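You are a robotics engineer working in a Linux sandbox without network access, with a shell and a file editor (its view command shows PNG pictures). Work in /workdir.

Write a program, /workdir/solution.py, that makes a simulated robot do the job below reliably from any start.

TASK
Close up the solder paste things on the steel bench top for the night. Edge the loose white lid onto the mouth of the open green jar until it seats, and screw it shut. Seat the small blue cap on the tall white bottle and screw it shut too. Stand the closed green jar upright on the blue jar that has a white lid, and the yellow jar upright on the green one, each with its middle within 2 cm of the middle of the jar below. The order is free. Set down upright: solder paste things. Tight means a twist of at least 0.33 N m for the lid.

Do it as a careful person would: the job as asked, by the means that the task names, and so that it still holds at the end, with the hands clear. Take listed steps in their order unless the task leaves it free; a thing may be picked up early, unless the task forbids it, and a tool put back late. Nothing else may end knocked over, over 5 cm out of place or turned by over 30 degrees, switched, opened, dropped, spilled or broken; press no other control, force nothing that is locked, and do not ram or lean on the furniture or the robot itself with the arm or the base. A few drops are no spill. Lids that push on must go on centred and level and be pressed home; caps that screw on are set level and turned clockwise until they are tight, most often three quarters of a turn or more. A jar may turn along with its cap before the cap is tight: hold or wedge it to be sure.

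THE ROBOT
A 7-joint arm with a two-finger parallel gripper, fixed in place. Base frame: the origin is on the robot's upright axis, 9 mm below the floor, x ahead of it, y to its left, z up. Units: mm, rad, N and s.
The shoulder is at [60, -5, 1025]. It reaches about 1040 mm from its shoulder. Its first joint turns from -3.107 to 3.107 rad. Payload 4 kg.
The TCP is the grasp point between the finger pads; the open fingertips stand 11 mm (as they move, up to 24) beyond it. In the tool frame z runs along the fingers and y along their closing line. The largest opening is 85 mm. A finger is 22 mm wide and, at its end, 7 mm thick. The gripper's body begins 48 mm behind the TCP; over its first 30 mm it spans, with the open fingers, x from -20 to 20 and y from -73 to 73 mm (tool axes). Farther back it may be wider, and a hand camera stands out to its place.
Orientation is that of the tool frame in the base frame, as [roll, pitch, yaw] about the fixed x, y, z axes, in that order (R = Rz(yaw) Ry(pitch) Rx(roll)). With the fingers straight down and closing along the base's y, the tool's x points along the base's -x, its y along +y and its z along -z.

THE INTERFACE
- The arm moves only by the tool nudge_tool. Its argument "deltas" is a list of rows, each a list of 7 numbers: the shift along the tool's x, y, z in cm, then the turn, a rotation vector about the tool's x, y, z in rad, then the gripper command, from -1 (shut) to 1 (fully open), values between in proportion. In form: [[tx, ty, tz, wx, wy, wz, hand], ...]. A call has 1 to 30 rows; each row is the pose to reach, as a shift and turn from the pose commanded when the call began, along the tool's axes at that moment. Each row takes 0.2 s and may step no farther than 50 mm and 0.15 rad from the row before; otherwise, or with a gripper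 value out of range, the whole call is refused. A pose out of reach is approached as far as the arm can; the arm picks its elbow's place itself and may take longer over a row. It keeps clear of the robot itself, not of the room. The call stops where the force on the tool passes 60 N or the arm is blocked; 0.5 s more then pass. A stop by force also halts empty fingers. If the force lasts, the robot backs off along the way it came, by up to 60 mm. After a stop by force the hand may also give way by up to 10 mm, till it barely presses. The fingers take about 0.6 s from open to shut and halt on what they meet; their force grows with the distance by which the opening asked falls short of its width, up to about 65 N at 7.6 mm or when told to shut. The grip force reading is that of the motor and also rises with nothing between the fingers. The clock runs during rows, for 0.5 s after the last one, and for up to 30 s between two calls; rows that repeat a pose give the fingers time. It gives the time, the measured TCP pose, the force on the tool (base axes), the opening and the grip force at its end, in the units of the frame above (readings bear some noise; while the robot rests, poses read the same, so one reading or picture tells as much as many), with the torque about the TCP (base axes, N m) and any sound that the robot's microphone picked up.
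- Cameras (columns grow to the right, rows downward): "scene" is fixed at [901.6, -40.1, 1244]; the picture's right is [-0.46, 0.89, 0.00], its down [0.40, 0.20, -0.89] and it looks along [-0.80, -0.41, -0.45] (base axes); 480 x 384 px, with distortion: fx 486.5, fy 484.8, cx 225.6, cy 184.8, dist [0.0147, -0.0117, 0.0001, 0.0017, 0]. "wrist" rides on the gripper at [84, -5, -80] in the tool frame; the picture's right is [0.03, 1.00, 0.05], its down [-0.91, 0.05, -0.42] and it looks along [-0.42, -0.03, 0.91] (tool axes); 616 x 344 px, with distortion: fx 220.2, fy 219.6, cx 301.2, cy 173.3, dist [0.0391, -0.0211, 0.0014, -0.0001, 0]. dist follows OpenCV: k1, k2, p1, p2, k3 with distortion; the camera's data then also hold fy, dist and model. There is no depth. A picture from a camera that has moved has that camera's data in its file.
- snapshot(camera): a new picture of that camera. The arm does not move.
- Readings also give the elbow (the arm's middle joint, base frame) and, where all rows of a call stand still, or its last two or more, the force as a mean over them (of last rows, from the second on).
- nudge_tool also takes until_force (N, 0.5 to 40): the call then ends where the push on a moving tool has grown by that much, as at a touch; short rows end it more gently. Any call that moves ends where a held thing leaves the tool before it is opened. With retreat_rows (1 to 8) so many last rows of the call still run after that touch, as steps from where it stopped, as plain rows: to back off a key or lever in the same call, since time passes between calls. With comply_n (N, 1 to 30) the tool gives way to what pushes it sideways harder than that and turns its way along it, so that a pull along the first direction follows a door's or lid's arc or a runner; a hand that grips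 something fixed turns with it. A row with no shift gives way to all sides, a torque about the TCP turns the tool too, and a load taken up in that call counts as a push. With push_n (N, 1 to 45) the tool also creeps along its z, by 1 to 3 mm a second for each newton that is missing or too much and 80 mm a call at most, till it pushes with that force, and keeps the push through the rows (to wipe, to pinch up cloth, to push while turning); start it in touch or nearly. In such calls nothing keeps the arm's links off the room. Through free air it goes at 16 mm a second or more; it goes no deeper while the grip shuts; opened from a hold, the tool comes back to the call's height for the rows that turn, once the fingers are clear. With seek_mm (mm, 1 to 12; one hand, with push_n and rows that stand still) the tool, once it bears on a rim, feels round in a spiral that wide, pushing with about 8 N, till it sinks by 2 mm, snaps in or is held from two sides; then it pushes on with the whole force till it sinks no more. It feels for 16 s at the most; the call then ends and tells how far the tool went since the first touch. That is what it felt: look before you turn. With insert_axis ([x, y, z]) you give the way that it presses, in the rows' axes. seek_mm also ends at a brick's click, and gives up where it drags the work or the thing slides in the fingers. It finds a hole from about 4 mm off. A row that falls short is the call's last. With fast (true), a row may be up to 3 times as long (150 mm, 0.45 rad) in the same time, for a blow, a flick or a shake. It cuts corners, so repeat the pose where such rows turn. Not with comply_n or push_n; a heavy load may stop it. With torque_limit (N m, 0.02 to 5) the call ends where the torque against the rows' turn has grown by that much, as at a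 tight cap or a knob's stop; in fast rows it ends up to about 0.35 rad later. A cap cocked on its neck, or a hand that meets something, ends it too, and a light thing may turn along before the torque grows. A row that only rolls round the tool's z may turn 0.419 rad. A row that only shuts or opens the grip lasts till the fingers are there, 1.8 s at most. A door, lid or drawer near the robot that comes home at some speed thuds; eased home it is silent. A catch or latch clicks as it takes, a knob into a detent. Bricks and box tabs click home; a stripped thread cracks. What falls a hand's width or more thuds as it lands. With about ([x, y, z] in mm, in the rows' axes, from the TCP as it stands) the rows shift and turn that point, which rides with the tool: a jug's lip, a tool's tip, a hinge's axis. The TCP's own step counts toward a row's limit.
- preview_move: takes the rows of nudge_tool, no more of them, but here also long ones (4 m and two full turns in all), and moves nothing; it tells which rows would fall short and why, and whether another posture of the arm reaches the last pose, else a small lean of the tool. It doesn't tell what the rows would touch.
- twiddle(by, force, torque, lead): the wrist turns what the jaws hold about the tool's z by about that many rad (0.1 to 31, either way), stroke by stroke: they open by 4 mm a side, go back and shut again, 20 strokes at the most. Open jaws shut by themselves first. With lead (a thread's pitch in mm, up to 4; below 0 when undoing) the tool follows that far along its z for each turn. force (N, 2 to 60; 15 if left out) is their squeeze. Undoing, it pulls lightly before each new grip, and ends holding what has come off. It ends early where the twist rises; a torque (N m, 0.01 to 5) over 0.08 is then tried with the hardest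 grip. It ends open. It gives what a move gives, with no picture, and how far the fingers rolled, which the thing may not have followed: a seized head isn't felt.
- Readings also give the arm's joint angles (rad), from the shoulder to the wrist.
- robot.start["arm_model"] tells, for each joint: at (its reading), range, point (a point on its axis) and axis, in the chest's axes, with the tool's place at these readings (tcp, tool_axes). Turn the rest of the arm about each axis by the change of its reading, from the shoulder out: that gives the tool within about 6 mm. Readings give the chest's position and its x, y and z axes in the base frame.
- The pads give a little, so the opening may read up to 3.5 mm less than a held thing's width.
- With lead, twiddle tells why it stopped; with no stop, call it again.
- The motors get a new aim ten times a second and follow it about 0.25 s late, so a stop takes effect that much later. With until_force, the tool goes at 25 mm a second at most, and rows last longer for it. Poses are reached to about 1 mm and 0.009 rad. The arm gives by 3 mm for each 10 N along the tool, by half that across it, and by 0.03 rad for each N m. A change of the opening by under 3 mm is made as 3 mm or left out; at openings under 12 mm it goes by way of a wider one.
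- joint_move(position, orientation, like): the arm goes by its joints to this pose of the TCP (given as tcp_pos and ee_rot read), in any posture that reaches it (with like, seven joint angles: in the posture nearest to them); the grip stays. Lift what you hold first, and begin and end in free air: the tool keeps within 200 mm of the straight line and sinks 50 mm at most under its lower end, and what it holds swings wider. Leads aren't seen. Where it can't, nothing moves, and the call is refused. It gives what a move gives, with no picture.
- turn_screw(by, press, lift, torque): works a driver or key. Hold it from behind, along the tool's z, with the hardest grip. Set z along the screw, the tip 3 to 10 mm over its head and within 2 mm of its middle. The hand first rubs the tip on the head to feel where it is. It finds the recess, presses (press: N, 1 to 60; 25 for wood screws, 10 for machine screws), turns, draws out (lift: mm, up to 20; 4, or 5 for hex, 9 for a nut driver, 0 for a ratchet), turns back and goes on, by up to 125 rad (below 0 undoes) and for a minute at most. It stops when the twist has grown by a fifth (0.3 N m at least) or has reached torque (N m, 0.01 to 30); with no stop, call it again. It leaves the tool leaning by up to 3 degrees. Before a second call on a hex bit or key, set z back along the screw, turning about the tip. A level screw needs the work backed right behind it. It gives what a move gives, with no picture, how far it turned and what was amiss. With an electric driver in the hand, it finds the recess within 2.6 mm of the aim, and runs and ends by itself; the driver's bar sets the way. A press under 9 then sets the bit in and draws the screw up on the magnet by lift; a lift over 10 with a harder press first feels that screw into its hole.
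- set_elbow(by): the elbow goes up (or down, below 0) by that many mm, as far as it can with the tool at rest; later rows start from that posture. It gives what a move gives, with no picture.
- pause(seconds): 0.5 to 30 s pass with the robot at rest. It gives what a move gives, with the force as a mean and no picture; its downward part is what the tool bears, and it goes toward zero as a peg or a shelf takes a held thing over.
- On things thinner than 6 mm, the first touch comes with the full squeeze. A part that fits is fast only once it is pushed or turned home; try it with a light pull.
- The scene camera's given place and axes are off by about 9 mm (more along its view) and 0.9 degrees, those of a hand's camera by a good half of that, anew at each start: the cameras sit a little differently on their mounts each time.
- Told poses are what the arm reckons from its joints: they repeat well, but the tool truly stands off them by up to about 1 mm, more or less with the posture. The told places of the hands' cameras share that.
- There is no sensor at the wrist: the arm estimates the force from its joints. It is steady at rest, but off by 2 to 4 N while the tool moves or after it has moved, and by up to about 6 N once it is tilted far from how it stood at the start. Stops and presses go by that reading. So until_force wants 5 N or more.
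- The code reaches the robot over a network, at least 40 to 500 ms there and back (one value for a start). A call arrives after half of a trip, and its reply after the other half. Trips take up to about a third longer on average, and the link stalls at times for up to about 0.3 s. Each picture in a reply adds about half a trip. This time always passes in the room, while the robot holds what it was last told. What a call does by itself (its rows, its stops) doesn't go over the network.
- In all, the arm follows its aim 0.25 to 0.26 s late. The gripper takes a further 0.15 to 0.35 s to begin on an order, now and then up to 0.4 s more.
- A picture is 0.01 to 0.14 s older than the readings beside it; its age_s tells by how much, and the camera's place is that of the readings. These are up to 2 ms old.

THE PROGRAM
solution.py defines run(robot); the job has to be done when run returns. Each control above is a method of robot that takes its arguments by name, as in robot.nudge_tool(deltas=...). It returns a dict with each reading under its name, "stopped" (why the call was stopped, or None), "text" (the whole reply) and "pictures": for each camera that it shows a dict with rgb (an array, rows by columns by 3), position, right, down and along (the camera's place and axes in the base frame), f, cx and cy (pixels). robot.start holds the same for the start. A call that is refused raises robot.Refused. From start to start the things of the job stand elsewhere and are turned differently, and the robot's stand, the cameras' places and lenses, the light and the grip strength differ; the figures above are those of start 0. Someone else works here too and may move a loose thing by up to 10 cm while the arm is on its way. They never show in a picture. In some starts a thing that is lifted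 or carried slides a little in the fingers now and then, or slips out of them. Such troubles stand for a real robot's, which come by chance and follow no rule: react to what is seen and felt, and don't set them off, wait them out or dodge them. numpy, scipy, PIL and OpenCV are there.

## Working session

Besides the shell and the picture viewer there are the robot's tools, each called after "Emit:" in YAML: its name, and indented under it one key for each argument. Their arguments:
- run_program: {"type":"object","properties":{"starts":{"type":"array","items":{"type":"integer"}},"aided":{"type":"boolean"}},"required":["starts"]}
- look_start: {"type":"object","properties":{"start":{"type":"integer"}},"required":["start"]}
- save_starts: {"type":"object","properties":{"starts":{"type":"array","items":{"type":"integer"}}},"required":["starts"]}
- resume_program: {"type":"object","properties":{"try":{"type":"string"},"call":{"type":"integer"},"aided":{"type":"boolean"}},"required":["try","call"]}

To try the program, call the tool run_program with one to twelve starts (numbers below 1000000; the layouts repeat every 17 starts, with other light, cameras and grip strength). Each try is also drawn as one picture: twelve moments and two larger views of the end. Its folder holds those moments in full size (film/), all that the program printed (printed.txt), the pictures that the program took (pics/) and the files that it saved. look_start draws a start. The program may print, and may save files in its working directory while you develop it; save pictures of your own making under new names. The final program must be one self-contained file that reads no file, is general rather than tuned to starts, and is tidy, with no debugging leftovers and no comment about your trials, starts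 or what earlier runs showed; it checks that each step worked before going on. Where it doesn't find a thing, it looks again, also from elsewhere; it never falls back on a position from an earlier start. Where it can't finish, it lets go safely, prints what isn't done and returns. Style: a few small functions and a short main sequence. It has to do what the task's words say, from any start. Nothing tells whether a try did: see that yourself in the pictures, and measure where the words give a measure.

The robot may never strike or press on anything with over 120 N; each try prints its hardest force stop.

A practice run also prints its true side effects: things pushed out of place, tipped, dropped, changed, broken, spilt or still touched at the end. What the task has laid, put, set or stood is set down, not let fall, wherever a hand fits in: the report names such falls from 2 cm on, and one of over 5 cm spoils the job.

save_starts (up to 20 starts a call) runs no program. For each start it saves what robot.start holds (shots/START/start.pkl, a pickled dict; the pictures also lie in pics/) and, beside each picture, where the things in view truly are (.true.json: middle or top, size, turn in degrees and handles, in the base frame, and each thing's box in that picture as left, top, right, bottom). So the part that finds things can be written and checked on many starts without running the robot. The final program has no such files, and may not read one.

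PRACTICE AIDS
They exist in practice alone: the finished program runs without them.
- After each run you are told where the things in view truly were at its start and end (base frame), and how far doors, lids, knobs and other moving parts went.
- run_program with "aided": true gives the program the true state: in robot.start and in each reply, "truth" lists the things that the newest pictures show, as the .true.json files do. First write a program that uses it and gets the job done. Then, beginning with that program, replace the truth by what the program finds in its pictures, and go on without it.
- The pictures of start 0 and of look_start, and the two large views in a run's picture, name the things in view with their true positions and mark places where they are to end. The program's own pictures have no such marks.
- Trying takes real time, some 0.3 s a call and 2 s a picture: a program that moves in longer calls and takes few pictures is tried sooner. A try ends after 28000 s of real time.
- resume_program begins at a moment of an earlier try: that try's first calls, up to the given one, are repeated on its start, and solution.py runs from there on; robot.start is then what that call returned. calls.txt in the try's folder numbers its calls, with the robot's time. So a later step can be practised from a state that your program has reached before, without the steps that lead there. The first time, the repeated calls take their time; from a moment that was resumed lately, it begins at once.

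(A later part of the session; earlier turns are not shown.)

Emit:
run_program:
  starts: [113,114,115,116,117,118,119,120,121,122,123,124]
  aided: false

```text
start 113: the program ran to its end; ended at 653 s after 328 calls; force stops 0; side effects: none; picture: runs/025_start113/film.png
truly, at the start (base frame, mm): solder paste jar middle [717.0, -277.0, 868.0], turned -149.0 degrees; alcohol bottle middle [350.0, -417.0, 935.0], turned 40.0 degrees; solder paste jar middle [653.0, 13.0, 868.0], turned -130.0 degrees; solder paste jar middle [756.0, 128.0, 868.0], turned 60.0 degrees
truly, at the end (base frame, mm): solder paste jar middle [654.0, 13.0, 946.0], turned -165.0 degrees; alcohol bottle middle [349.0, -419.0, 935.0], turned 2.0 degrees; solder paste jar middle [653.0, 12.0, 868.0], turned -129.0 degrees; solder paste jar middle [654.0, 12.0, 1025.0], turned 55.0 degrees; lid middle [654.0, 12.0, 1058.0], turned 55.0 degrees; lid middle [654.0, 12.0, 979.0], turned 50.0 degrees; lid middle [653.0, 12.0, 901.0], turned -129.0 degrees; paste mixer start button middle [757.0, -112.0, 884.0], slid to -0.0 (shut 0.0, open 4.0); paste mixer lid middle [935.0, -119.0, 1048.0], turned to -0.0 degrees (shut 0.0, open 85.0); paste mixer time dial middle [816.0, -26.0, 878.0], turned to 0.0 degrees (shut 0.0, open 180.0); paste mixer power switch middle [880.0, 56.0, 878.0], turned to 0.0 degrees (shut 0.0, open 90.0); viscometer power switch middle [588.0, -402.0, 878.0], turned to 0.0 degrees (shut 0.0, open 90.0); viscometer head middle [703.0, -496.0, 1187.0], slid to 0.0 (shut 0.0, open 58.0)
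truly, parts that move: paste mixer start button slides from 0 (shut) to 4 (open) mm: -0 at the start, -0 to -0 on the way, -0 at the end; viscometer spindle turns from 0 (shut) to 360 (open) degrees: 0 at the start, 0 to 0 on the way, 0 at the end; viscometer head slides from 0 (shut) to 58 (open) mm: 0 at the start, 0 to 0 on the way, 0 at the end; viscometer power switch turns from 0 (shut) to 90 (open) degrees: 0 at the start, 0 to 0 on the way, 0 at the end; paste mixer time dial turns from 0 (shut) to 180 (open) degrees: 0 at the start, 0 to 0 on the way, 0 at the end; paste mixer power switch turns from 0 (shut) to 90 (open) degrees: 0 at the start, 0 to 0 on the way, 0 at the end; paste mixer lid turns from 0 (shut) to 85 (open) degrees: -0 at the start, -0 to -0 on the way, -0 at the end; spatulas drawer slides from 0 (shut) to 378 (open) mm: 0 at the start, 0 to 0 on the way, 0 at the end
The cap is screwed on with about 0.57 N m.
The lid is screwed on with about 0.48 N m.
The green jar stands on the blue jar, 1 mm off its middle.
The yellow jar stands on the green jar, 1 mm off its middle.

start 114: the program ran to its end; ended at 796 s after 380 calls; force stops 1, the hardest at 60 N; side effects: none; picture: runs/025_start114/film.png
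truly, at the start (base frame, mm): solder paste jar middle [488.0, -274.0, 868.0], turned -116.0 degrees; alcohol bottle middle [318.0, -435.0, 936.0], turned 154.0 degrees; solder paste jar middle [572.0, -145.0, 868.0], turned -146.0 degrees; solder paste jar middle [676.0, -57.0, 868.0], turned 22.0 degrees; lid middle [325.0, -301.0, 841.0], turned -6.0 degrees; lid middle [467.0, -376.0, 838.0], turned -12.0 degrees; lid middle [572.0, -145.0, 901.0], turned -146.0 degrees; viscometer spindle middle [525.0, -612.0, 1088.0], turned to 0.0 degrees (shut 0.0, open 360.0); viscometer power switch middle [462.0, -537.0, 878.0], turned to 0.0 degrees (shut 0.0, open 90.0); viscometer head middle [556.0, -653.0, 1188.0], slid to 0.0 (shut 0.0, open 59.0); paste mixer start button middle [689.0, -287.0, 884.0], slid to -0.0 (shut 0.0, open 4.0)
truly, at the end (base frame, mm): solder paste jar middle [573.0, -145.0, 946.0], turned 175.0 degrees; alcohol bottle middle [318.0, -437.0, 936.0], turned 88.0 degrees; solder paste jar middle [572.0, -145.0, 868.0], turned -146.0 degrees; solder paste jar middle [573.0, -145.0, 1025.0], turned -53.0 degrees; lid middle [573.0, -145.0, 1059.0], turned -53.0 degrees; lid middle [573.0, -145.0, 980.0], turned 41.0 degrees; lid middle [572.0, -145.0, 901.0], turned -146.0 degrees; paste mixer time dial middle [764.0, -214.0, 878.0], turned to -0.0 degrees (shut 0.0, open 180.0); paste mixer start button middle [689.0, -287.0, 884.0], slid to -0.0 (shut 0.0, open 4.0); paste mixer lid middle [862.0, -330.0, 1049.0], turned to -0.0 degrees (shut 0.0, open 85.0); paste mixer power switch middle [844.0, -147.0, 878.0], turned to 0.0 degrees (shut 0.0, open 90.0)
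truly, parts that move: viscometer spindle turns from 0 (shut) to 360 (open) degrees: 0 at the start, 0 to 0 on the way, 0 at the end; viscometer power switch turns from 0 (shut) to 90 (open) degrees: 0 at the start, 0 to 0 on the way, 0 at the end; viscometer head slides from 0 (shut) to 59 (open) mm: 0 at the start, 0 to 0 on the way, 0 at the end; paste mixer start button slides from 0 (shut) to 4 (open) mm: -0 at the start, -0 to -0 on the way, -0 at the end; paste mixer time dial turns from 0 (shut) to 180 (open) degrees: -0 at the start, -0 to -0 on the way, -0 at the end; paste mixer lid turns from 0 (shut) to 85 (open) degrees: -0 at the start, -0 to -0 on the way, -0 at the end; paste mixer power switch turns from 0 (shut) to 90 (open) degrees: 0 at the start, 0 to 0 on the way, 0 at the end; spatulas drawer slides from 0 (shut) to 380 (open) mm: 0 at the start, 0 to 0 on the way, 0 at the end
The cap is screwed on with about 0.51 N m.
Trouble: the open jar is not standing where it was.
The lid is screwed on with about 0.49 N m.
The green jar stands on the blue jar, 1 mm off its middle.
The yellow jar stands on the green jar, 1 mm off its middle.

start 115: the program ran to its end; ended at 1207 s after 631 calls; force stops 1, the hardest at 60 N; side effects: none; picture: runs/025_start115/film.png
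truly, at the start (base frame, mm): solder paste jar middle [293.0, -652.0, 892.0], turned -13.0 degrees; alcohol bottle middle [25.0, -599.0, 961.0], turned 17.0 degrees; solder paste jar middle [381.0, -378.0, 892.0], turned 176.0 degrees; solder paste jar middle [522.0, -385.0, 892.0], turned -11.0 degrees; lid middle [381.0, -378.0, 926.0], turned 176.0 degrees; lid middle [118.0, -372.0, 865.0], turned -15.0 degrees; lid middle [522.0, -385.0, 926.0], turned -11.0 degrees; lid middle [157.0, -522.0, 861.0], turned 35.0 degrees; paste mixer start button middle [406.0, -577.0, 909.0], slid to -0.0 (shut 0.0, open 4.0)
truly, at the end (base frame, mm): solder paste jar middle [382.0, -378.0, 972.0], turned 58.0 degrees; alcohol bottle middle [24.0, -598.0, 961.0], turned -41.0 degrees; solder paste jar middle [381.0, -378.0, 892.0], turned 176.0 degrees; solder paste jar middle [381.0, -378.0, 1053.0], turned -71.0 degrees; lid middle [381.0, -378.0, 1087.0], turned -71.0 degrees; lid middle [382.0, -378.0, 1006.0], turned 176.0 degrees; lid middle [381.0, -378.0, 926.0], turned 176.0 degrees; paste mixer time dial middle [511.0, -559.0, 902.0], turned to 0.0 degrees (shut 0.0, open 180.0); paste mixer start button middle [406.0, -577.0, 909.0], slid to -0.0 (shut 0.0, open 4.0); paste mixer lid middle [527.0, -713.0, 1077.0], turned to -0.0 degrees (shut 0.0, open 85.0); paste mixer power switch middle [618.0, -548.0, 902.0], turned to 0.0 degrees (shut 0.0, open 90.0)
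truly, parts that move: paste mixer start button slides from 0 (shut) to 4 (open) mm: -0 at the start, -0 to -0 on the way, -0 at the end; viscometer spindle turns from 0 (shut) to 360 (open) degrees: 0 at the start, 0 to 0 on the way, 0 at the end; viscometer power switch turns from 0 (shut) to 90 (open) degrees: 0 at the start, 0 to 0 on the way, 0 at the end; viscometer head slides from 0 (shut) to 60 (open) mm: 0 at the start, 0 to 0 on the way, 0 at the end; paste mixer lid turns from 0 (shut) to 85 (open) degrees: -0 at the start, -0 to -0 on the way, -0 at the end; paste mixer time dial turns from 0 (shut) to 180 (open) degrees: 0 at the start, 0 to 0 on the way, 0 at the end; paste mixer power switch turns from 0 (shut) to 90 (open) degrees: 0 at the start, 0 to 0 on the way, 0 at the end; spatulas drawer slides from 0 (shut) to 388 (open) mm: 0 at the start, 0 to 0 on the way, 0 at the end
Trouble: the cap is not in the fingers.
Trouble: the cap is not in the fingers.
Trouble: the cap is not standing where it was.
The cap is screwed on with about 0.55 N m.
Trouble: the open jar is not in the fingers.
Trouble: the open jar is not standing where it was.
Trouble: the open jar is not in the fingers.
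Trouble: the hand did not get to its place.
Trouble: the hand did not get to its place.
Trouble: the hand did not get to its place.
Trouble: the lid is not standing where it was.
The lid is screwed on with about 0.56 N m.
The green jar stands on the blue jar, 1 mm off its middle.
The yellow jar stands on the green jar, 0 mm off its middle.

start 116: the program ran to its end; ended at 552 s after 266 calls; force stops 0; side effects: none; picture: runs/025_start116/film.png
truly, at the start (base frame, mm): solder paste jar middle [585.0, -272.0, 885.0], turned -3.0 degrees; alcohol bottle middle [268.0, -355.0, 955.0], turned 32.0 degrees; solder paste jar middle [565.0, -99.0, 885.0], turned -143.0 degrees; solder paste jar middle [666.0, -1.0, 885.0], turned 28.0 degrees; lid middle [565.0, -99.0, 920.0], turned -143.0 degrees; lid middle [666.0, -1.0, 920.0], turned 28.0 degrees; lid middle [337.0, -256.0, 859.0], turned 2.0 degrees
truly, at the end (base frame, mm): solder paste jar middle [565.0, -99.0, 966.0], turned -18.0 degrees; alcohol bottle middle [266.0, -354.0, 955.0], turned -36.0 degrees; solder paste jar middle [565.0, -99.0, 885.0], turned -143.0 degrees; solder paste jar middle [564.0, -99.0, 1047.0], turned -39.0 degrees; lid middle [564.0, -99.0, 1081.0], turned -39.0 degrees; lid middle [565.0, -99.0, 1000.0], turned -85.0 degrees; lid middle [565.0, -99.0, 919.0], turned -143.0 degrees; paste mixer start button middle [726.0, -213.0, 902.0], slid to -0.0 (shut 0.0, open 4.0); paste mixer time dial middle [794.0, -130.0, 896.0], turned to 0.0 degrees (shut 0.0, open 180.0); paste mixer lid middle [906.0, -237.0, 1071.0], turned to -0.0 degrees (shut 0.0, open 85.0); paste mixer power switch middle [868.0, -53.0, 896.0], turned to 0.0 degrees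 (shut 0.0, open 90.0)
truly, parts that move: paste mixer time dial turns from 0 (shut) to 180 (open) degrees: 0 at the start, 0 to 0 on the way, 0 at the end; paste mixer start button slides from 0 (shut) to 4 (open) mm: -0 at the start, -0 to -0 on the way, -0 at the end; paste mixer lid turns from 0 (shut) to 85 (open) degrees: -0 at the start, -0 to -0 on the way, -0 at the end; viscometer spindle turns from 0 (shut) to 360 (open) degrees: 0 at the start, 0 to 0 on the way, 0 at the end; viscometer power switch turns from 0 (shut) to 90 (open) degrees: 0 at the start, 0 to 0 on the way, 0 at the end; viscometer head slides from 0 (shut) to 60 (open) mm: 0 at the start, 0 to 0 on the way, 0 at the end; spatulas drawer slides from 0 (shut) to 388 (open) mm: 0 at the start, 0 to 0 on the way, 0 at the end; paste mixer power switch turns from 0 (shut) to 90 (open) degrees: 0 at the start, 0 to 0 on the way, 0 at the end
The cap is screwed on with about 0.53 N m.
The lid is screwed on with about 0.57 N m.
The green jar stands on the blue jar, 1 mm off its middle.
The yellow jar stands on the green jar, 1 mm off its middle.

start 117: the program ran to its end; ended at 526 s after 287 calls; force stops 0; side effects: none; picture: runs/025_start117/film.png
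truly, at the start (base frame, mm): solder paste jar middle [612.0, -218.0, 854.0], turned 2.0 degrees; alcohol bottle middle [410.0, -498.0, 921.0], turned 174.0 degrees; solder paste jar middle [522.0, -99.0, 854.0], turned -147.0 degrees; solder paste jar middle [626.0, 14.0, 854.0], turned 64.0 degrees; lid middle [522.0, -99.0, 887.0], turned -147.0 degrees; lid middle [626.0, 14.0, 887.0], turned 64.0 degrees; lid middle [303.0, -256.0, 828.0], turned 45.0 degrees; paste mixer start button middle [695.0, -173.0, 870.0], slid to -0.0 (shut 0.0, open 4.0); lid middle [454.0, -331.0, 824.0], turned 105.0 degrees; paste mixer time dial middle [756.0, -90.0, 864.0], turned to 0.0 degrees (shut 0.0, open 180.0); viscometer spindle middle [587.0, -515.0, 1071.0], turned to 0.0 degrees (shut 0.0, open 360.0); viscometer power switch middle [514.0, -452.0, 864.0], turned to 0.0 degrees (shut 0.0, open 90.0); paste mixer lid middle [870.0, -187.0, 1032.0], turned to -0.0 degrees (shut 0.0, open 85.0)
truly, at the end (base frame, mm): solder paste jar middle [522.0, -99.0, 931.0], turned -64.0 degrees; alcohol bottle middle [407.0, -498.0, 921.0], turned 109.0 degrees; solder paste jar middle [522.0, -99.0, 854.0], turned -147.0 degrees; solder paste jar middle [522.0, -100.0, 1009.0], turned 53.0 degrees; lid middle [522.0, -100.0, 1042.0], turned 53.0 degrees; lid middle [522.0, -99.0, 964.0], turned -127.0 degrees; lid middle [522.0, -99.0, 887.0], turned -147.0 degrees; paste mixer start button middle [695.0, -173.0, 870.0], slid to -0.0 (shut 0.0, open 4.0); paste mixer lid middle [870.0, -187.0, 1032.0], turned to -0.0 degrees (shut 0.0, open 85.0); paste mixer time dial middle [756.0, -90.0, 864.0], turned to 0.0 degrees (shut 0.0, open 180.0); paste mixer power switch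 middle [823.0, -12.0, 864.0], turned to 0.0 degrees (shut 0.0, open 90.0)
truly, parts that move: paste mixer start button slides from 0 (shut) to 4 (open) mm: -0 at the start, -0 to -0 on the way, -0 at the end; paste mixer time dial turns from 0 (shut) to 180 (open) degrees: 0 at the start, 0 to 0 on the way, 0 at the end; viscometer spindle turns from 0 (shut) to 360 (open) degrees: 0 at the start, 0 to 0 on the way, 0 at the end; viscometer power switch turns from 0 (shut) to 90 (open) degrees: 0 at the start, 0 to 0 on the way, 0 at the end; paste mixer lid turns from 0 (shut) to 85 (open) degrees: -0 at the start, -0 to -0 on the way, -0 at the end; paste mixer power switch turns from 0 (shut) to 90 (open) degrees: 0 at the start, 0 to 0 on the way, 0 at the end; viscometer head slides from 0 (shut) to 58 (open) mm: 0 at the start, 0 to 0 on the way, 0 at the end; spatulas drawer slides from 0 (shut) to 374 (open) mm: 0 at the start, 0 to 0 on the way, 0 at the end
The cap is screwed on with about 0.45 N m.
The lid is screwed on with about 0.43 N m.
The green jar stands on the blue jar, 1 mm off its middle.
The yellow jar stands on the green jar, 1 mm off its middle.

start 118: the program ran to its end; ended at 596 s after 292 calls; force stops 0; side effects: none; picture: runs/025_start118/film.png
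truly, at the start (base frame, mm): solder paste jar middle [558.0, -327.0, 801.0], turned 7.0 degrees; alcohol bottle middle [287.0, -500.0, 863.0], turned 14.0 degrees; solder paste jar middle [533.0, -173.0, 801.0], turned -139.0 degrees; solder paste jar middle [632.0, -118.0, 801.0], turned 47.0 degrees; lid middle [533.0, -173.0, 831.0], turned -139.0 degrees; lid middle [316.0, -318.0, 777.0], turned 68.0 degrees; lid middle [632.0, -118.0, 831.0], turned 47.0 degrees; lid middle [421.0, -377.0, 774.0], turned 64.0 degrees; paste mixer start button middle [645.0, -307.0, 816.0], slid to -0.0 (shut 0.0, open 4.0); viscometer spindle middle [497.0, -601.0, 1001.0], turned to 0.0 degrees (shut 0.0, open 360.0); paste mixer time dial middle [714.0, -241.0, 810.0], turned to 0.0 degrees (shut 0.0, open 180.0); viscometer head middle [525.0, -638.0, 1091.0], slid to 0.0 (shut 0.0, open 53.0); paste mixer lid middle [802.0, -346.0, 965.0], turned to -0.0 degrees (shut 0.0, open 85.0)
truly, at the end (base frame, mm): solder paste jar middle [533.0, -173.0, 872.0], turned -24.0 degrees; alcohol bottle middle [284.0, -501.0, 863.0], turned -24.0 degrees; solder paste jar middle [533.0, -173.0, 801.0], turned -139.0 degrees; solder paste jar middle [533.0, -174.0, 944.0], turned -33.0 degrees; lid middle [533.0, -174.0, 974.0], turned -33.0 degrees; lid middle [533.0, -173.0, 903.0], turned -150.0 degrees; lid middle [533.0, -173.0, 831.0], turned -139.0 degrees; paste mixer lid middle [802.0, -346.0, 965.0], turned to -0.0 degrees (shut 0.0, open 85.0); paste mixer time dial middle [714.0, -241.0, 810.0], turned to 0.0 degrees (shut 0.0, open 180.0); paste mixer start button middle [645.0, -307.0, 816.0], slid to -0.0 (shut 0.0, open 4.0); paste mixer power switch middle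 [786.0, -180.0, 810.0], turned to 0.0 degrees (shut 0.0, open 90.0)
truly, parts that move: paste mixer start button slides from 0 (shut) to 4 (open) mm: -0 at the start, -0 to -0 on the way, -0 at the end; viscometer spindle turns from 0 (shut) to 360 (open) degrees: 0 at the start, 0 to 0 on the way, 0 at the end; paste mixer time dial turns from 0 (shut) to 180 (open) degrees: 0 at the start, 0 to 0 on the way, 0 at the end; viscometer head slides from 0 (shut) to 53 (open) mm: 0 at the start, 0 to 0 on the way, 0 at the end; paste mixer lid turns from 0 (shut) to 85 (open) degrees: -0 at the start, -0 to -0 on the way, -0 at the end; paste mixer power switch turns from 0 (shut) to 90 (open) degrees: 0 at the start, 0 to 0 on the way, 0 at the end; viscometer power switch turns from 0 (shut) to 90 (open) degrees: 0 at the start, 0 to 0 on the way, 0 at the end; spatulas drawer slides from 0 (shut) to 344 (open) mm: 0 at the start, 0 to 0 on the way, 0 at the end
The cap is screwed on with about 0.59 N m.
The lid is screwed on with about 0.61 N m.
The green jar stands on the blue jar, 1 mm off its middle.
The yellow jar stands on the green jar, 1 mm off its middle.

start 119: the program ran to its end; ended at 527 s after 288 calls; force stops 0; side effects: none; picture: runs/025_start119/film.png
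truly, at the start (base frame, mm): solder paste jar middle [340.0, -525.0, 792.0], turned -172.0 degrees; alcohol bottle middle [17.0, -586.0, 853.0], turned 75.0 degrees; solder paste jar middle [429.0, -358.0, 792.0], turned 160.0 degrees; solder paste jar middle [542.0, -359.0, 792.0], turned -2.0 degrees; lid middle [174.0, -348.0, 768.0], turned 26.0 degrees; lid middle [429.0, -358.0, 822.0], turned 160.0 degrees; lid middle [215.0, -458.0, 765.0], turned -28.0 degrees
truly, at the end (base frame, mm): solder paste jar middle [429.0, -358.0, 862.0], turned 161.0 degrees; alcohol bottle middle [15.0, -584.0, 853.0], turned 9.0 degrees; solder paste jar middle [429.0, -358.0, 792.0], turned 160.0 degrees; solder paste jar middle [428.0, -357.0, 933.0], turned -74.0 degrees; lid middle [428.0, -357.0, 963.0], turned -74.0 degrees; lid middle [429.0, -358.0, 892.0], turned 131.0 degrees; lid middle [429.0, -358.0, 822.0], turned 160.0 degrees; paste mixer time dial middle [494.0, -578.0, 801.0], turned to -0.0 degrees (shut 0.0, open 180.0); paste mixer power switch middle [587.0, -570.0, 801.0], turned to 0.0 degrees (shut 0.0, open 90.0); paste mixer start button middle [401.0, -593.0, 807.0], slid to -0.0 (shut 0.0, open 4.0); paste mixer lid middle [506.0, -714.0, 954.0], turned to -0.0 degrees (shut 0.0, open 85.0)
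truly, parts that move: viscometer spindle turns from 0 (shut) to 360 (open) degrees: 0 at the start, 0 to 0 on the way, 0 at the end; viscometer head slides from 0 (shut) to 52 (open) mm: 0 at the start, 0 to 0 on the way, 0 at the end; viscometer power switch turns from 0 (shut) to 90 (open) degrees: 0 at the start, 0 to 0 on the way, 0 at the end; paste mixer start button slides from 0 (shut) to 4 (open) mm: -0 at the start, -0 to -0 on the way, -0 at the end; paste mixer lid turns from 0 (shut) to 85 (open) degrees: -0 at the start, -0 to -0 on the way, -0 at the end; paste mixer time dial turns from 0 (shut) to 180 (open) degrees: -0 at the start, -0 to -0 on the way, -0 at the end; paste mixer power switch turns from 0 (shut) to 90 (open) degrees: 0 at the start, 0 to 0 on the way, 0 at the end; spatulas drawer slides from 0 (shut) to 340 (open) mm: 0 at the start, 0 to 0 on the way, 0 at the end
The cap is screwed on with about 0.49 N m.
The lid is screwed on with about 0.59 N m.
The green jar stands on the blue jar, 1 mm off its middle.
The yellow jar stands on the green jar, 1 mm off its middle.

start 120: the program ran to its end; ended at 471 s after 270 calls; force stops 0; side effects: none; picture: runs/025_start120/film.png
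truly, at the start (base frame, mm): solder paste jar middle [520.0, -217.0, 801.0], turned -92.0 degrees; alcohol bottle middle [202.0, -328.0, 862.0], turned -114.0 degrees; solder paste jar middle [526.0, -72.0, 801.0], turned -138.0 degrees; solder paste jar middle [637.0, 4.0, 801.0], turned 63.0 degrees
truly, at the end (base frame, mm): solder paste jar middle [525.0, -71.0, 872.0], turned -124.0 degrees; alcohol bottle middle [202.0, -328.0, 862.0], turned -137.0 degrees; solder paste jar middle [526.0, -72.0, 801.0], turned -138.0 degrees; solder paste jar middle [525.0, -71.0, 944.0], turned 4.0 degrees; lid middle [525.0, -71.0, 975.0], turned 4.0 degrees; lid middle [525.0, -71.0, 903.0], turned -138.0 degrees; lid middle [526.0, -72.0, 831.0], turned -138.0 degrees; paste mixer time dial middle [735.0, -110.0, 810.0], turned to 0.0 degrees (shut 0.0, open 180.0); paste mixer start button middle [673.0, -183.0, 816.0], slid to -0.0 (shut 0.0, open 4.0); paste mixer lid middle [834.0, -207.0, 966.0], turned to -0.0 degrees (shut 0.0, open 85.0); paste mixer power switch middle [802.0, -42.0, 810.0], turned to 0.0 degrees (shut 0.0, open 90.0)
truly, parts that move: viscometer head slides from 0 (shut) to 53 (open) mm: 0 at the start, 0 to 0 on the way, 0 at the end; viscometer spindle turns from 0 (shut) to 360 (open) degrees: 0 at the start, 0 to 0 on the way, 0 at the end; viscometer power switch turns from 0 (shut) to 90 (open) degrees: 0 at the start, 0 to 0 on the way, 0 at the end; paste mixer lid turns from 0 (shut) to 85 (open) degrees: -0 at the start, -0 to -0 on the way, -0 at the end; paste mixer start button slides from 0 (shut) to 4 (open) mm: -0 at the start, -0 to -0 on the way, -0 at the end; paste mixer time dial turns from 0 (shut) to 180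 (open) degrees: 0 at the start, 0 to 0 on the way, 0 at the end; spatulas drawer slides from 0 (shut) to 346 (open) mm: 0 at the start, 0 to 0 on the way, 0 at the end; paste mixer power switch turns from 0 (shut) to 90 (open) degrees: 0 at the start, 0 to 0 on the way, 0 at the end
The cap is screwed on with about 0.58 N m.
The lid is screwed on with about 0.57 N m.
The green jar stands on the blue jar, 1 mm off its middle.
The yellow jar stands on the green jar, 1 mm off its middle.

start 121: the program ran to its end; ended at 581 s after 281 calls; force stops 0; side effects: none; picture: runs/025_start121/film.png
truly, at the start (base frame, mm): solder paste jar middle [414.0, -301.0, 801.0], turned -125.0 degrees; alcohol bottle middle [428.0, -567.0, 864.0], turned 67.0 degrees; solder paste jar middle [585.0, -63.0, 801.0], turned -158.0 degrees; solder paste jar middle [670.0, 38.0, 801.0], turned 65.0 degrees; lid middle [387.0, -216.0, 777.0], turned 51.0 degrees; lid middle [585.0, -63.0, 832.0], turned -158.0 degrees
truly, at the end (base frame, mm): solder paste jar middle [585.0, -63.0, 874.0], turned -56.0 degrees; alcohol bottle middle [425.0, -426.0, 864.0], turned 54.0 degrees; solder paste jar middle [585.0, -63.0, 801.0], turned -158.0 degrees; solder paste jar middle [586.0, -63.0, 947.0], turned 47.0 degrees; lid middle [586.0, -63.0, 978.0], turned 47.0 degrees; lid middle [585.0, -63.0, 905.0], turned -133.0 degrees; lid middle [585.0, -63.0, 832.0], turned -158.0 degrees; paste mixer lid middle [872.0, -197.0, 969.0], turned to -0.0 degrees (shut 0.0, open 85.0); paste mixer start button middle [707.0, -184.0, 817.0], slid to -0.0 (shut 0.0, open 4.0); paste mixer time dial middle [766.0, -106.0, 811.0], turned to -0.0 degrees (shut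 0.0, open 180.0); paste mixer power switch middle [829.0, -32.0, 811.0], turned to 0.0 degrees (shut 0.0, open 90.0); lid middle [425.0, -426.0, 955.0], turned -125.0 degrees; viscometer spindle middle [607.0, -505.0, 1006.0], turned to 0.0 degrees (shut 0.0, open 360.0); viscometer head middle [641.0, -538.0, 1098.0], slid to 0.0 (shut 0.0, open 54.0); viscometer power switch middle [538.0, -446.0, 811.0], turned to 0.0 degrees (shut 0.0, open 90.0)
truly, parts that move: paste mixer lid turns from 0 (shut) to 85 (open) degrees: -0 at the start, -0 to -0 on the way, -0 at the end; paste mixer start button slides from 0 (shut) to 4 (open) mm: -0 at the start, -0 to -0 on the way, -0 at the end; viscometer spindle turns from 0 (shut) to 360 (open) degrees: 0 at the start, 0 to 0 on the way, 0 at the end; viscometer head slides from 0 (shut) to 54 (open) mm: 0 at the start, 0 to 0 on the way, 0 at the end; viscometer power switch turns from 0 (shut) to 90 (open) degrees: 0 at the start, 0 to 0 on the way, 0 at the end; paste mixer time dial turns from 0 (shut) to 180 (open) degrees: -0 at the start, -0 to -0 on the way, -0 at the end; paste mixer power switch turns from 0 (shut) to 90 (open) degrees: 0 at the start, 0 to 0 on the way, 0 at the end; spatulas drawer slides from 0 (shut) to 352 (open) mm: 0 at the start, 0 to 0 on the way, 0 at the end
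The cap is screwed on with about 0.67 N m.
The lid is screwed on with about 0.58 N m.
The green jar stands on the blue jar, 0 mm off its middle.
The yellow jar stands on the green jar, 0 mm off its middle.

start 122: the program ran to its end; ended at 581 s after 304 calls; force stops 0; side effects: none; picture: runs/025_start122/film.png
truly, at the start (base frame, mm): solder paste jar middle [549.0, -444.0, 854.0], turned -145.0 degrees; alcohol bottle middle [234.0, -374.0, 921.0], turned 39.0 degrees; solder paste jar middle [559.0, -156.0, 854.0], turned -161.0 degrees; solder paste jar middle [646.0, -58.0, 854.0], turned 61.0 degrees; lid middle [355.0, -315.0, 828.0], turned 0.0 degrees; lid middle [470.0, -378.0, 825.0], turned 25.0 degrees
truly, at the end (base frame, mm): solder paste jar middle [559.0, -157.0, 932.0], turned 77.0 degrees; alcohol bottle middle [236.0, -375.0, 921.0], turned 12.0 degrees; solder paste jar middle [559.0, -156.0, 854.0], turned -161.0 degrees; solder paste jar middle [558.0, -159.0, 1009.0], turned -20.0 degrees; lid middle [558.0, -159.0, 1042.0], turned -20.0 degrees; lid middle [559.0, -157.0, 965.0], turned 137.0 degrees; lid middle [559.0, -156.0, 887.0], turned -161.0 degrees; paste mixer start button middle [729.0, -238.0, 871.0], slid to -0.0 (shut 0.0, open 4.0); paste mixer lid middle [904.0, -260.0, 1032.0], turned to -0.0 degrees (shut 0.0, open 85.0); paste mixer time dial middle [795.0, -158.0, 864.0], turned to 0.0 degrees (shut 0.0, open 180.0); paste mixer power switch middle [865.0, -83.0, 864.0], turned to 0.0 degrees (shut 0.0, open 90.0)
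truly, parts that move: viscometer spindle turns from 0 (shut) to 360 (open) degrees: 0 at the start, 0 to 0 on the way, 0 at the end; viscometer power switch turns from 0 (shut) to 90 (open) degrees: 0 at the start, 0 to 0 on the way, 0 at the end; viscometer head slides from 0 (shut) to 58 (open) mm: 0 at the start, 0 to 0 on the way, 0 at the end; paste mixer start button slides from 0 (shut) to 4 (open) mm: -0 at the start, -0 to -0 on the way, -0 at the end; paste mixer time dial turns from 0 (shut) to 180 (open) degrees: 0 at the start, 0 to 0 on the way, 0 at the end; paste mixer lid turns from 0 (shut) to 85 (open) degrees: -0 at the start, -0 to -0 on the way, -0 at the end; spatulas drawer slides from 0 (shut) to 374 (open) mm: 0 at the start, 0 to 0 on the way, 0 at the end; paste mixer power switch turns from 0 (shut) to 90 (open) degrees: 0 at the start, 0 to 0 on the way, 0 at the end
The cap is screwed on with about 0.56 N m.
The lid is screwed on with about 0.49 N m.
The green jar stands on the blue jar, 1 mm off its middle.
The yellow jar stands on the green jar, 1 mm off its middle.

start 123: the program ran to its end; ended at 613 s after 346 calls; force stops 0; side effects: none; picture: runs/025_start123/film.png
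truly, at the start (base frame, mm): solder paste jar middle [344.0, -590.0, 767.0], turned -136.0 degrees; alcohol bottle middle [144.0, -668.0, 828.0], turned 40.0 degrees; solder paste jar middle [390.0, -484.0, 767.0], turned 150.0 degrees; solder paste jar middle [504.0, -516.0, 767.0], turned -9.0 degrees; lid middle [150.0, -414.0, 744.0], turned -53.0 degrees; lid middle [390.0, -484.0, 797.0], turned 150.0 degrees; lid middle [184.0, -554.0, 741.0], turned -62.0 degrees
truly, at the end (base frame, mm): solder paste jar middle [390.0, -485.0, 837.0], turned 167.0 degrees; alcohol bottle middle [146.0, -673.0, 828.0], turned -100.0 degrees; solder paste jar middle [390.0, -484.0, 767.0], turned 150.0 degrees; solder paste jar middle [390.0, -485.0, 907.0], turned -73.0 degrees; lid middle [390.0, -485.0, 937.0], turned -73.0 degrees; lid middle [390.0, -485.0, 867.0], turned 151.0 degrees; lid middle [390.0, -484.0, 797.0], turned 150.0 degrees; paste mixer power switch middle [470.0, -655.0, 777.0], turned to 0.0 degrees (shut 0.0, open 90.0); paste mixer lid middle [365.0, -780.0, 928.0], turned to -0.0 degrees (shut 0.0, open 85.0); paste mixer time dial middle [378.0, -646.0, 777.0], turned to 0.0 degrees (shut 0.0, open 180.0); paste mixer start button middle [285.0, -643.0, 782.0], slid to -0.0 (shut 0.0, open 4.0); lid middle [146.0, -673.0, 914.0], turned -8.0 degrees
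truly, parts that move: viscometer spindle turns from 0 (shut) to 360 (open) degrees: 0 at the start, 0 to 0 on the way, 0 at the end; viscometer head slides from 0 (shut) to 52 (open) mm: 0 at the start, 0 to 0 on the way, 0 at the end; viscometer power switch turns from 0 (shut) to 90 (open) degrees: 0 at the start, 0 to 0 on the way, 0 at the end; paste mixer start button slides from 0 (shut) to 4 (open) mm: -0 at the start, -0 to -0 on the way, -0 at the end; paste mixer lid turns from 0 (shut) to 85 (open) degrees: -0 at the start, -0 to -0 on the way, -0 at the end; paste mixer time dial turns from 0 (shut) to 180 (open) degrees: 0 at the start, 0 to 0 on the way, 0 at the end; paste mixer power switch turns from 0 (shut) to 90 (open) degrees: 0 at the start, 0 to 0 on the way, 0 at the end; spatulas drawer slides from 0 (shut) to 337 (open) mm: 0 at the start, 0 to 0 on the way, 0 at the end
The cap is screwed on with about 0.45 N m.
The lid is screwed on with about 0.52 N m.
The green jar stands on the blue jar, 1 mm off its middle.
The yellow jar stands on the green jar, 1 mm off its middle.

start 124: the program ran to its end; ended at 1701 s after 1053 calls; force stops 0; side effects: bench paste tipped; picture: runs/025_start124/film.png
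truly, at the start (base frame, mm): solder paste jar middle [601.0, -199.0, 839.0], turned -69.0 degrees; alcohol bottle middle [378.0, -417.0, 904.0], turned 47.0 degrees; solder paste jar middle [546.0, -97.0, 839.0], turned -156.0 degrees; solder paste jar middle [620.0, 7.0, 839.0], turned 55.0 degrees; lid middle [323.0, -275.0, 814.0], turned 33.0 degrees; lid middle [546.0, -97.0, 871.0], turned -156.0 degrees
truly, at the end (base frame, mm): solder paste jar middle [541.0, -160.0, 836.0], turned 72.0 degrees; alcohol bottle middle [373.0, -414.0, 904.0], turned 32.0 degrees; solder paste jar middle [545.0, -96.0, 839.0], turned -156.0 degrees; solder paste jar middle [620.0, 7.0, 839.0], turned 55.0 degrees; lid middle [545.0, -96.0, 871.0], turned -156.0 degrees; lid middle [511.0, -150.0, 836.0], turned 72.0 degrees; lid middle [620.0, 7.0, 871.0], turned 55.0 degrees; paste mixer start button middle [730.0, -152.0, 855.0], slid to -0.0 (shut 0.0, open 4.0); lid middle [373.0, -414.0, 998.0], turned 169.0 degrees; viscometer power switch middle [554.0, -422.0, 849.0], turned to 0.0 degrees (shut 0.0, open 90.0); paste mixer time dial middle [791.0, -72.0, 849.0], turned to 0.0 degrees (shut 0.0, open 180.0); paste mixer lid middle [900.0, -167.0, 1013.0], turned to -0.0 degrees (shut 0.0, open 85.0); spatulas drawer middle [506.0, -222.0, 637.0], slid to 0.0 (shut 0.0, open 363.0); paste mixer power switch middle [856.0, 4.0, 849.0], turned to 0.0 degrees (shut 0.0, open 90.0); viscometer head middle [660.0, -517.0, 1146.0], slid to 0.0 (shut 0.0, open 56.0)
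truly, parts that move: paste mixer start button slides from 0 (shut) to 4 (open) mm: -0 at the start, -0 to -0 on the way, -0 at the end; paste mixer lid turns from 0 (shut) to 85 (open) degrees: -0 at the start, -0 to -0 on the way, -0 at the end; viscometer spindle turns from 0 (shut) to 360 (open) degrees: 0 at the start, 0 to 0 on the way, 0 at the end; viscometer head slides from 0 (shut) to 56 (open) mm: 0 at the start, 0 to 0 on the way, 0 at the end; viscometer power switch turns from 0 (shut) to 90 (open) degrees: 0 at the start, 0 to 0 on the way, 0 at the end; spatulas drawer slides from 0 (shut) to 363 (open) mm: 0 at the start, 0 to 0 on the way, 0 at the end; paste mixer time dial turns from 0 (shut) to 180 (open) degrees: 0 at the start, 0 to 0 on the way, 0 at the end; paste mixer power switch turns from 0 (shut) to 90 (open) degrees: 0 at the start, 0 to 0 on the way, 0 at the end
The cap is screwed on with about 0.64 N m.
The lid is screwed on with about 0.37 N m.
The lid is tightened to about 0.37 N m.
Trouble: the green jar is not in the fingers.
Trouble: the green jar is not standing where it was.
Trouble: the green jar is not in the fingers.
Trouble: the green jar is not standing where it was.
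Trouble: the hand met something on its way to the green jar.
Trouble: the hand met something on its way to the green jar.
Trouble: the hand met something on its way to the green jar.
Trouble: the hand met something on its way to the green jar.
Trouble: the hand met something on its way to the green jar.
Trouble: the hand met something on its way to the green jar.
Not done: standing the green jar on the blue one.
Not done: standing the yellow jar on the green one.
```

View /workdir/runs/025_start124/film.png

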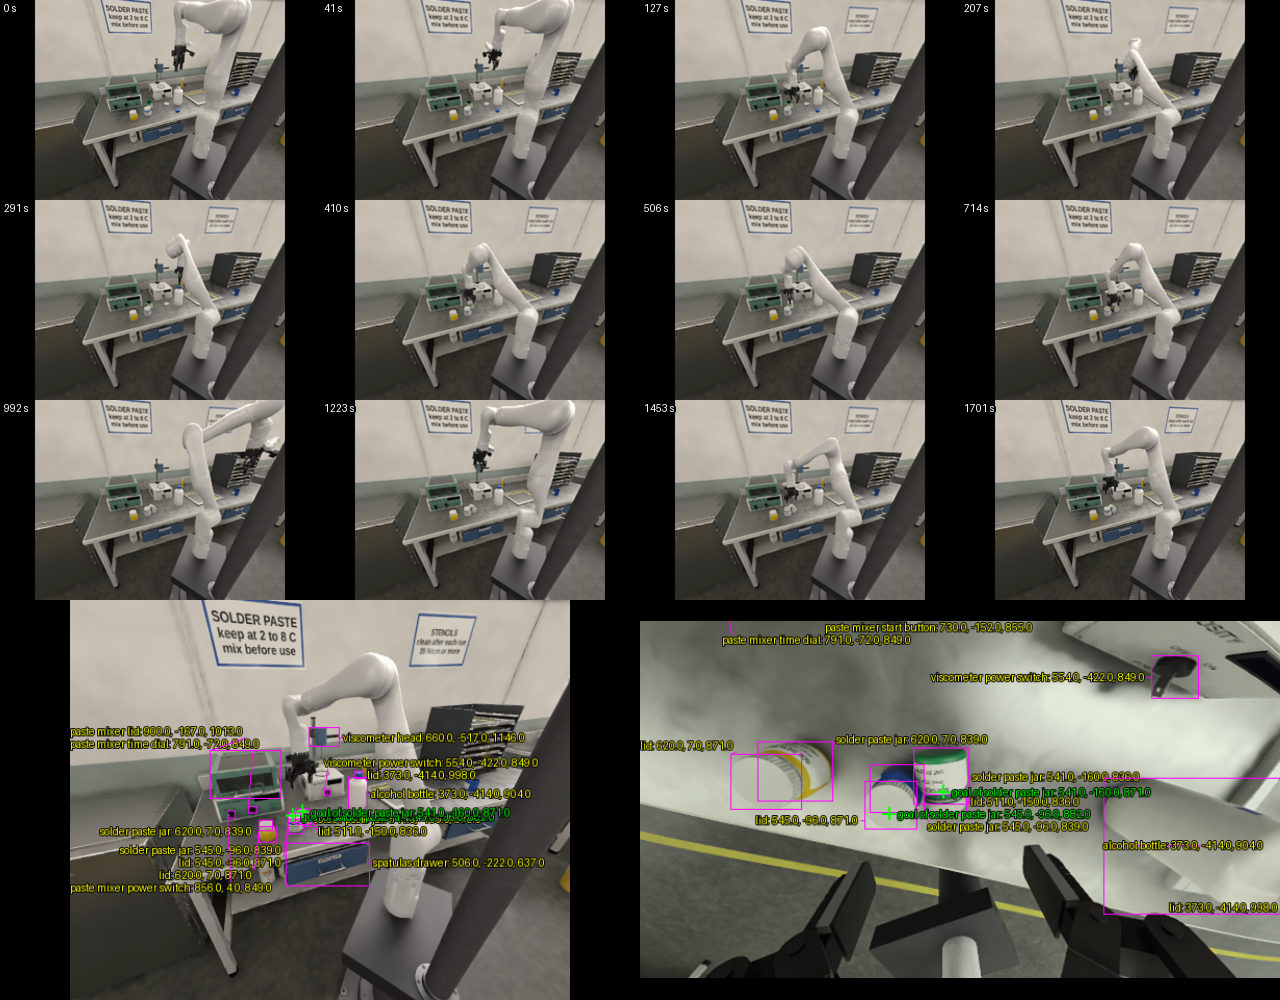

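```bash
cd /workdir && ls runs/025_start124 && ls runs/025_start124/pics | wc -l && head -5 runs/025_start124/calls.txt | cut -c1-300 && cat dev/wrap.py
```

```text
calls.txt
film
film.png
pics
printed.txt
solution.py
504
1 12.3 s joint_move
2 13.2 s nudge_tool
3 14.3 s pause
4 14.5 s snapshot
5 16.6 s nudge_tool


# ================= development wrapper
import pickle, sys, time, traceback, builtins
np.set_printoptions(suppress=True, precision=2, linewidth=220)
_LOG = open('log.txt', 'w'); _PICS = []; _W = {}
def log(*a): builtins.print(*a, file=_LOG, flush=True)
def print(*a): builtins.print(*a); log('##', *a)
_KEYS = ('time_s','tcp_pos','ee_rot','force','torque','grip_width','grasp_force','joint angles','elbow','chest position','chest axes')
def _where():
    f = sys._getframe(2); n = []
    while f and f.f_code.co_name not in ('run', 'attempt'):
        if f.f_code.co_name not in ('nudge', 'g', '<listcomp>', '<lambda>'): n.append(f.f_code.co_name)
        f = f.f_back
    return '>'.join(n[::-1])
class _Proxy:
    def __init__(s, r): s.r = r; s.start = r.start; s.Refused = r.Refused; s.last = r.start; _W['truth'] = r.start.get('truth')
    def __getattr__(s, name):
        def call(**k):
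            r = getattr(s.r, name)(**k); w = _where()
            if name == 'snapshot':
                _W['truth'] = r.get('truth')
                p = dict(r['pictures'][k['camera']]); p.update(reading={q: s.last[q] for q in _KEYS}, tag=w, truth=r.get('truth')); _PICS.append(p)
                if 'sweep' not in w: log('   pic', len(_PICS) - 1, w)
                for t in r.get('truth') or []:
                    if t['name'] in ('lid', 'solder paste jar', 'alcohol bottle'):
                        c = np.array(t['centre']); seen = _W.setdefault('seen', [])
                        if all(np.linalg.norm(c - q) > 2.5 for q in seen):
                            seen.append(c); rel = Rotation.from_euler('xyz', s.last['ee_rot']).inv().apply(c - s.last['tcp_pos'])
                            if len(_PICS) > 19: log('   TRUE', len(_PICS) - 1, t['name'][-6:], c, 'tilt', t['tilt'], 'rel', rel.round(1))
                return r
            s.last = r
            extra = [l[:110] for l in r['text'].split('\n') if not l.startswith(('joints allow','stopped in','mean force')) and l.split(':')[0] not in _KEYS]
            if name != 'pause' and ('sweep' not in w or extra or r['stopped'] or name != 'nudge_tool'):
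                a = Arm(s); a.reading = r
                log('t%.0f' % r['time_s'], w, len(k.get('deltas', [])), '%.1f %.1f %.1f | %.2f %.3f %.3f' % tuple(a.pose), 'F', *r['force'], 'Tz', r['torque'][2], 'w', r['grip_width'], 'g', r['grasp_force'], 'q7 %.2f' % r['joint angles'][6], 'ez %.0f' % r['elbow'][2], str(r['stopped'] or '')[:60], *extra)
            return r
        return call
def _true(top):
    T = [t for t in _W.get('truth') or [] if 'foot_top_z' in t and abs(t['foot_top_z'][1] - top[2]) < 25]
    if not T: return ''
    t = min(T, key=lambda t: distance(np.array(t['centre']), top))
    return 'err %s' % (top - [*t['centre'][:2], t['foot_top_z'][1]])
def _spy(name, show):
    f = globals()[name]
    def g(*a, **k):
        r = f(*a, **k); show(r, *a); return r
    globals()[name] = g
_spy('pinpoint', lambda r, v, t, *a: 'fit_mount' in _where() or log('   pinpoint', t.name, t.top, None if r is None else r - t.top, '' if r is None else _true(r)))
_spy('fit_mount', lambda r, *a: (_W.__setitem__('mount', r[0]), log('   mount', r[0][:3], r[0][3:] * 1000, r[1])))
_spy('search', lambda r, v, t, *a: r[0] and log('   search', t.name, '%.2f' % r[0], r[1], _true(r[1] + t.height * UP)))
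_spy('search_fallen', lambda r, v, t, *a: log('   FALLEN', t.name, *r))
_spy('furniture', lambda r, v, t, b: _W.update(columns=r, bench=b))
_spy('rim_rise', lambda r, v, top, *a: log('   rim_rise', r, _true(top + r * UP)))
def _spym(name):
    f = getattr(Worker, name)
    def g(s, *a, **k):
        r = f(s, *a, **k); log('   RES', name, [x for x in a if np.isscalar(x)], np.round(r, 2)); return r
    setattr(Worker, name, g)
for _n in ('proud', 'stroke', 'tighten', 'free_spot', 'feel_top'): _spym(_n)
_run = run
def run(robot):
    t = time.time()
    try: _run(_Proxy(robot))
    except Exception: log(traceback.format_exc()); raise
    finally:
        log('real', time.time() - t, 'cpu', time.process_time()); pickle.dump(dict(pics=_PICS, columns=_W.get('columns'), mount=_W.get('mount'), bench=_W.get('bench')), open('pics.pkl', 'wb'))
```

```bash
cd /workdir && awk '{print $1,$2,$4}' runs/025_start124/calls.txt | grep -n "snapshot\|joint_move" | awk -F: '{print $2}' | tr '\n' ';' | sed 's/snapshot/S/g' | cut -c1-2500; echo; ls runs/025_start124/pics | head -8; ls runs/025_start124/film; cat runs/025_start124/pics/$(ls runs/025_start124/pics | grep json | sed -n 40p)
```

```text
1 12.3 joint_move;4 14.5 S;7 17.9 S;10 21.4 S;13 24.8 S;16 27.5 S;19 30.2 S;22 33.6 S;25 36.4 S;28 39.1 S;31 41.8 S;34 44.5 S;37 47.3 S;40 50.1 S;43 52.8 S;46 55.5 S;49 58.2 S;52 60.9 S;55 63.7 S;58 67.4 S;61 128.3 S;63 132.4 S;65 135.9 S;67 139.5 S;75 174.4 S;79 187.5 S;82 193.3 S;90 205.3 S;98 216.1 S;101 219.3 S;147 310.8 S;150 314.7 S;154 322.1 S;166 340.8 S;172 353.8 S;178 362.0 S;183 374.0 S;287 520.5 S;321 564.1 S;325 571.0 S;336 590.8 S;341 600.9 joint_move;344 603.3 S;347 606.8 S;350 610.2 S;353 613.6 S;356 616.4 S;359 619.1 S;362 622.5 S;365 625.3 S;368 628.0 S;371 630.7 S;374 633.3 S;377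 636.2 S;380 638.9 S;383 641.5 S;386 644.2 S;389 646.9 S;392 649.5 S;395 652.3 S;398 655.8 S;411 728.3 S;416 739.9 joint_move;419 742.0 S;422 745.5 S;425 748.9 S;428 752.3 S;431 755.7 S;434 758.6 S;437 761.3 S;440 764.0 S;443 766.8 S;446 769.5 S;449 772.2 S;452 774.9 S;455 777.9 S;458 780.6 S;461 783.4 S;464 786.3 S;467 789.8 S;470 792.6 S;473 795.4 S;475 815.7 joint_move;478 818.0 S;481 821.5 S;484 824.4 S;487 827.2 S;490 829.9 S;493 832.6 S;496 836.1 S;499 838.8 S;502 841.5 S;505 844.2 S;508 846.9 S;511 849.6 S;514 852.2 S;517 855.0 S;520 857.8 S;523 860.7 S;526 863.5 S;529 866.3 S;532 869.0 S;543 925.6 joint_move;546 927.8 S;549 931.2 S;552 934.6 S;555 937.4 S;558 940.0 S;561 942.8 S;564 945.5 S;567 948.1 S;570 950.8 S;573 953.5 S;576 956.1 S;579 959.1 S;582 961.8 S;585 964.5 S;588 967.3 S;591 970.1 S;594 972.8 S;597 975.8 S;600 979.4 S;602 998.8 joint_move;605 1001.0 S;608 1004.5 S;611 1008.0 S;614 1011.4 S;617 1014.8 S;620 1017.7 S;623 1020.3 S;626 1023.0 S;629 1025.8 S;632 1028.5 S;635 1031.3 S;638 1034.0 S;641 1036.7 S;644 1039.5 S;647 1042.2 S;650 1044.9 S;653 1047.7 S;656 1050.4 S;659 1054.0 S;668 1108.8 joint_move;671 1110.9 S;674 1113.6 S;677 1116.3 S;680 1119.8 S;683 1123.2 S;686 1126.6 S;689 1129.2 S;692 1132.0 S;695 1134.7 S;698 1137.3 S;701 1140.2 S;704 1142.9 S;707 1146.3 S;710 1149.0 S;713 1151.7 S;716 1154.4 S;719 1157.1 S;722 1160.0 S;725 1162.8 S;727 1182.8 joint_move;730 1185.0 S;733 1188.5 S;736 1191.5 S;739 1194.3 S;742 1197.7 S;745 1200.6 S;748 1203.3 S;751 1206.1 S;754 1208.8 S;757 1211.5 S;760 1214.2 S;763 1216.9 S;766 1219.8 S;769 1222.6 S;772 1225.4 S;775 1228.1 S;778 1230.9 S;781 1233.7 S;784 1237.3 S;795 1292.1 joint_move;798 1294.3 S;801 1297.0 S;804 1299.8 S;807 1302.5 S;810 1305.2 S;813 1308.0 S;816 1310.7 S;819 1313.5 S;822 1316.2 S;825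 1319.0 S;828 1321.7 S;831 1325.1 S;834 1327.8 S;837 1330.4 S;840 1333.8 S;843 1336.7 S;846 133

000_scene.json
000_scene.png
000_wrist.json
000_wrist.png
005_wrist.json
005_wrist.png
009_wrist.json
009_wrist.png
00_0s.png
01_41s.png
02_127s.png
03_207s.png
04_291s.png
05_410s.png
06_506s.png
07_714s.png
08_992s.png
09_1223s.png
10_1453s.png
11_1701s.png
{"position": [431.5, 19.0, 1286.4], "right": [-0.9001, -0.1796, -0.3969], "down": [-0.3459, 0.8485, 0.4006], "along": [0.2648, 0.4979, -0.8258], "f": 194.4, "cx": 301.0, "cy": 175.4, "fy": 194.8, "dist": [0.0537, -0.0177, 0.001, -0.0004, 0], "model": "radial", "age_s": 0.082}
```

```bash
cd /workdir && cat dev/knock.py; ls dev runs | head -150
```

```text
# ================= test: lay things over, forget it, and let the program put them right
def _knock(worker, thing, turns, yaw):
    home = thing.foot.copy()
    spot = worker.free_spot(thing, lambda foot: worker.best_tipping(thing, foot))
    cost, y = worker.best_tipping(thing, spot)
    print('KNOCK', thing.name, turns, spot.round(), round(cost), y)
    worker.pick(thing, spot); worker.set_down(spot)
    for _ in range(turns):
        worker.turn_over(thing, athwart(thing, thing.foot, [y], .56)[0], spot, y, -1.01)
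    worker.turn_over(thing, athwart(thing, thing.foot, [y], 0)[0], home, yaw, 0)
    thing.axis, thing.in_doubt = UP, True
def run(robot):
    worker = Worker(robot)
    attempt(worker, take_stock)
    yellow, blue, green, bottle, cap, lid = worker.things
    rng = np.random.default_rng(int(worker.bench * 100))
    for thing, turns in ((yellow, 1), (cap, 1), (lid, 2)):
        _knock(worker, thing, turns, rng.choice([-1, 1]) * rng.uniform(1.4, 2.7))
        print('RIGHTED', attempt(worker, lambda w, t: None, thing))
dev:
base.py
close_12.pkl
close_17.pkl
close_19.pkl
close_20.pkl
close_21.pkl
close_22.pkl
close_23.pkl
close_25.pkl
close_27.pkl
close_28.pkl
close_30.pkl
close_32.pkl
e1.py
e10.py
e11.py
e12.py
e2.py
e3.py
e4.py
e5.py
e6.py
e7.py
e8.py
e9.py
fr.py
held.pkl
held17.pkl
knock.py
lying.pkl
mk_lying.py
mont.py
p1.py
p2.py
sol.py
sol_v1.py
sol_v2.py
sol_v3.py
sol_v4.py
sol_v5.py
t_cloud.py
t_det.py
t_held.py
t_held0.py
t_lying.py
t_lying2.py
t_mount.py
t_nadir.py
t_off.py
t_pin.py
t_pin2.py
t_rise.py
t_rise2.py
t_rise3.py
t_seat.py
t_seat2.py
t_v3.py
t_wig.py
tstat.py
v1.py
v2.py
v3.py
v4.py
wrap.py

runs:
005_start2
006_start2
007_start10
007_start12
007_start19
007_start2
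007_start36
008_start10
009_start10
010_start11
010_start13
010_start2
010_start3
010_start36
010_start4
011_start3
012_start0
012_start1
012_start10
012_start11
012_start2
012_start3
012_start4
012_start5
012_start6
012_start7
012_start8
012_start9
013_start1
014_start1
014_start13
014_start2
014_start6
015_start1
016_start12
016_start17
016_start19
016_start20
016_start21
016_start22
016_start23
016_start25
016_start27
016_start28
016_start30
016_start32
017_start12
017_start17
017_start22
017_start23
017_start28
017_start30
018_start1
018_start3
018_start9
019_start12
019_start17
019_start22
019_start28
019_start30
019_start37
019_start38
019_start41
019_start42
019_start43
019_start48
019_start50
020_start12
020_start17
020_start22
020_start30
020_start38
020_start48
021_start48
022_start17
022_start22
022_start37
022_start38
022_start42
022_start48
023_start3
023_start4
023_start9
```

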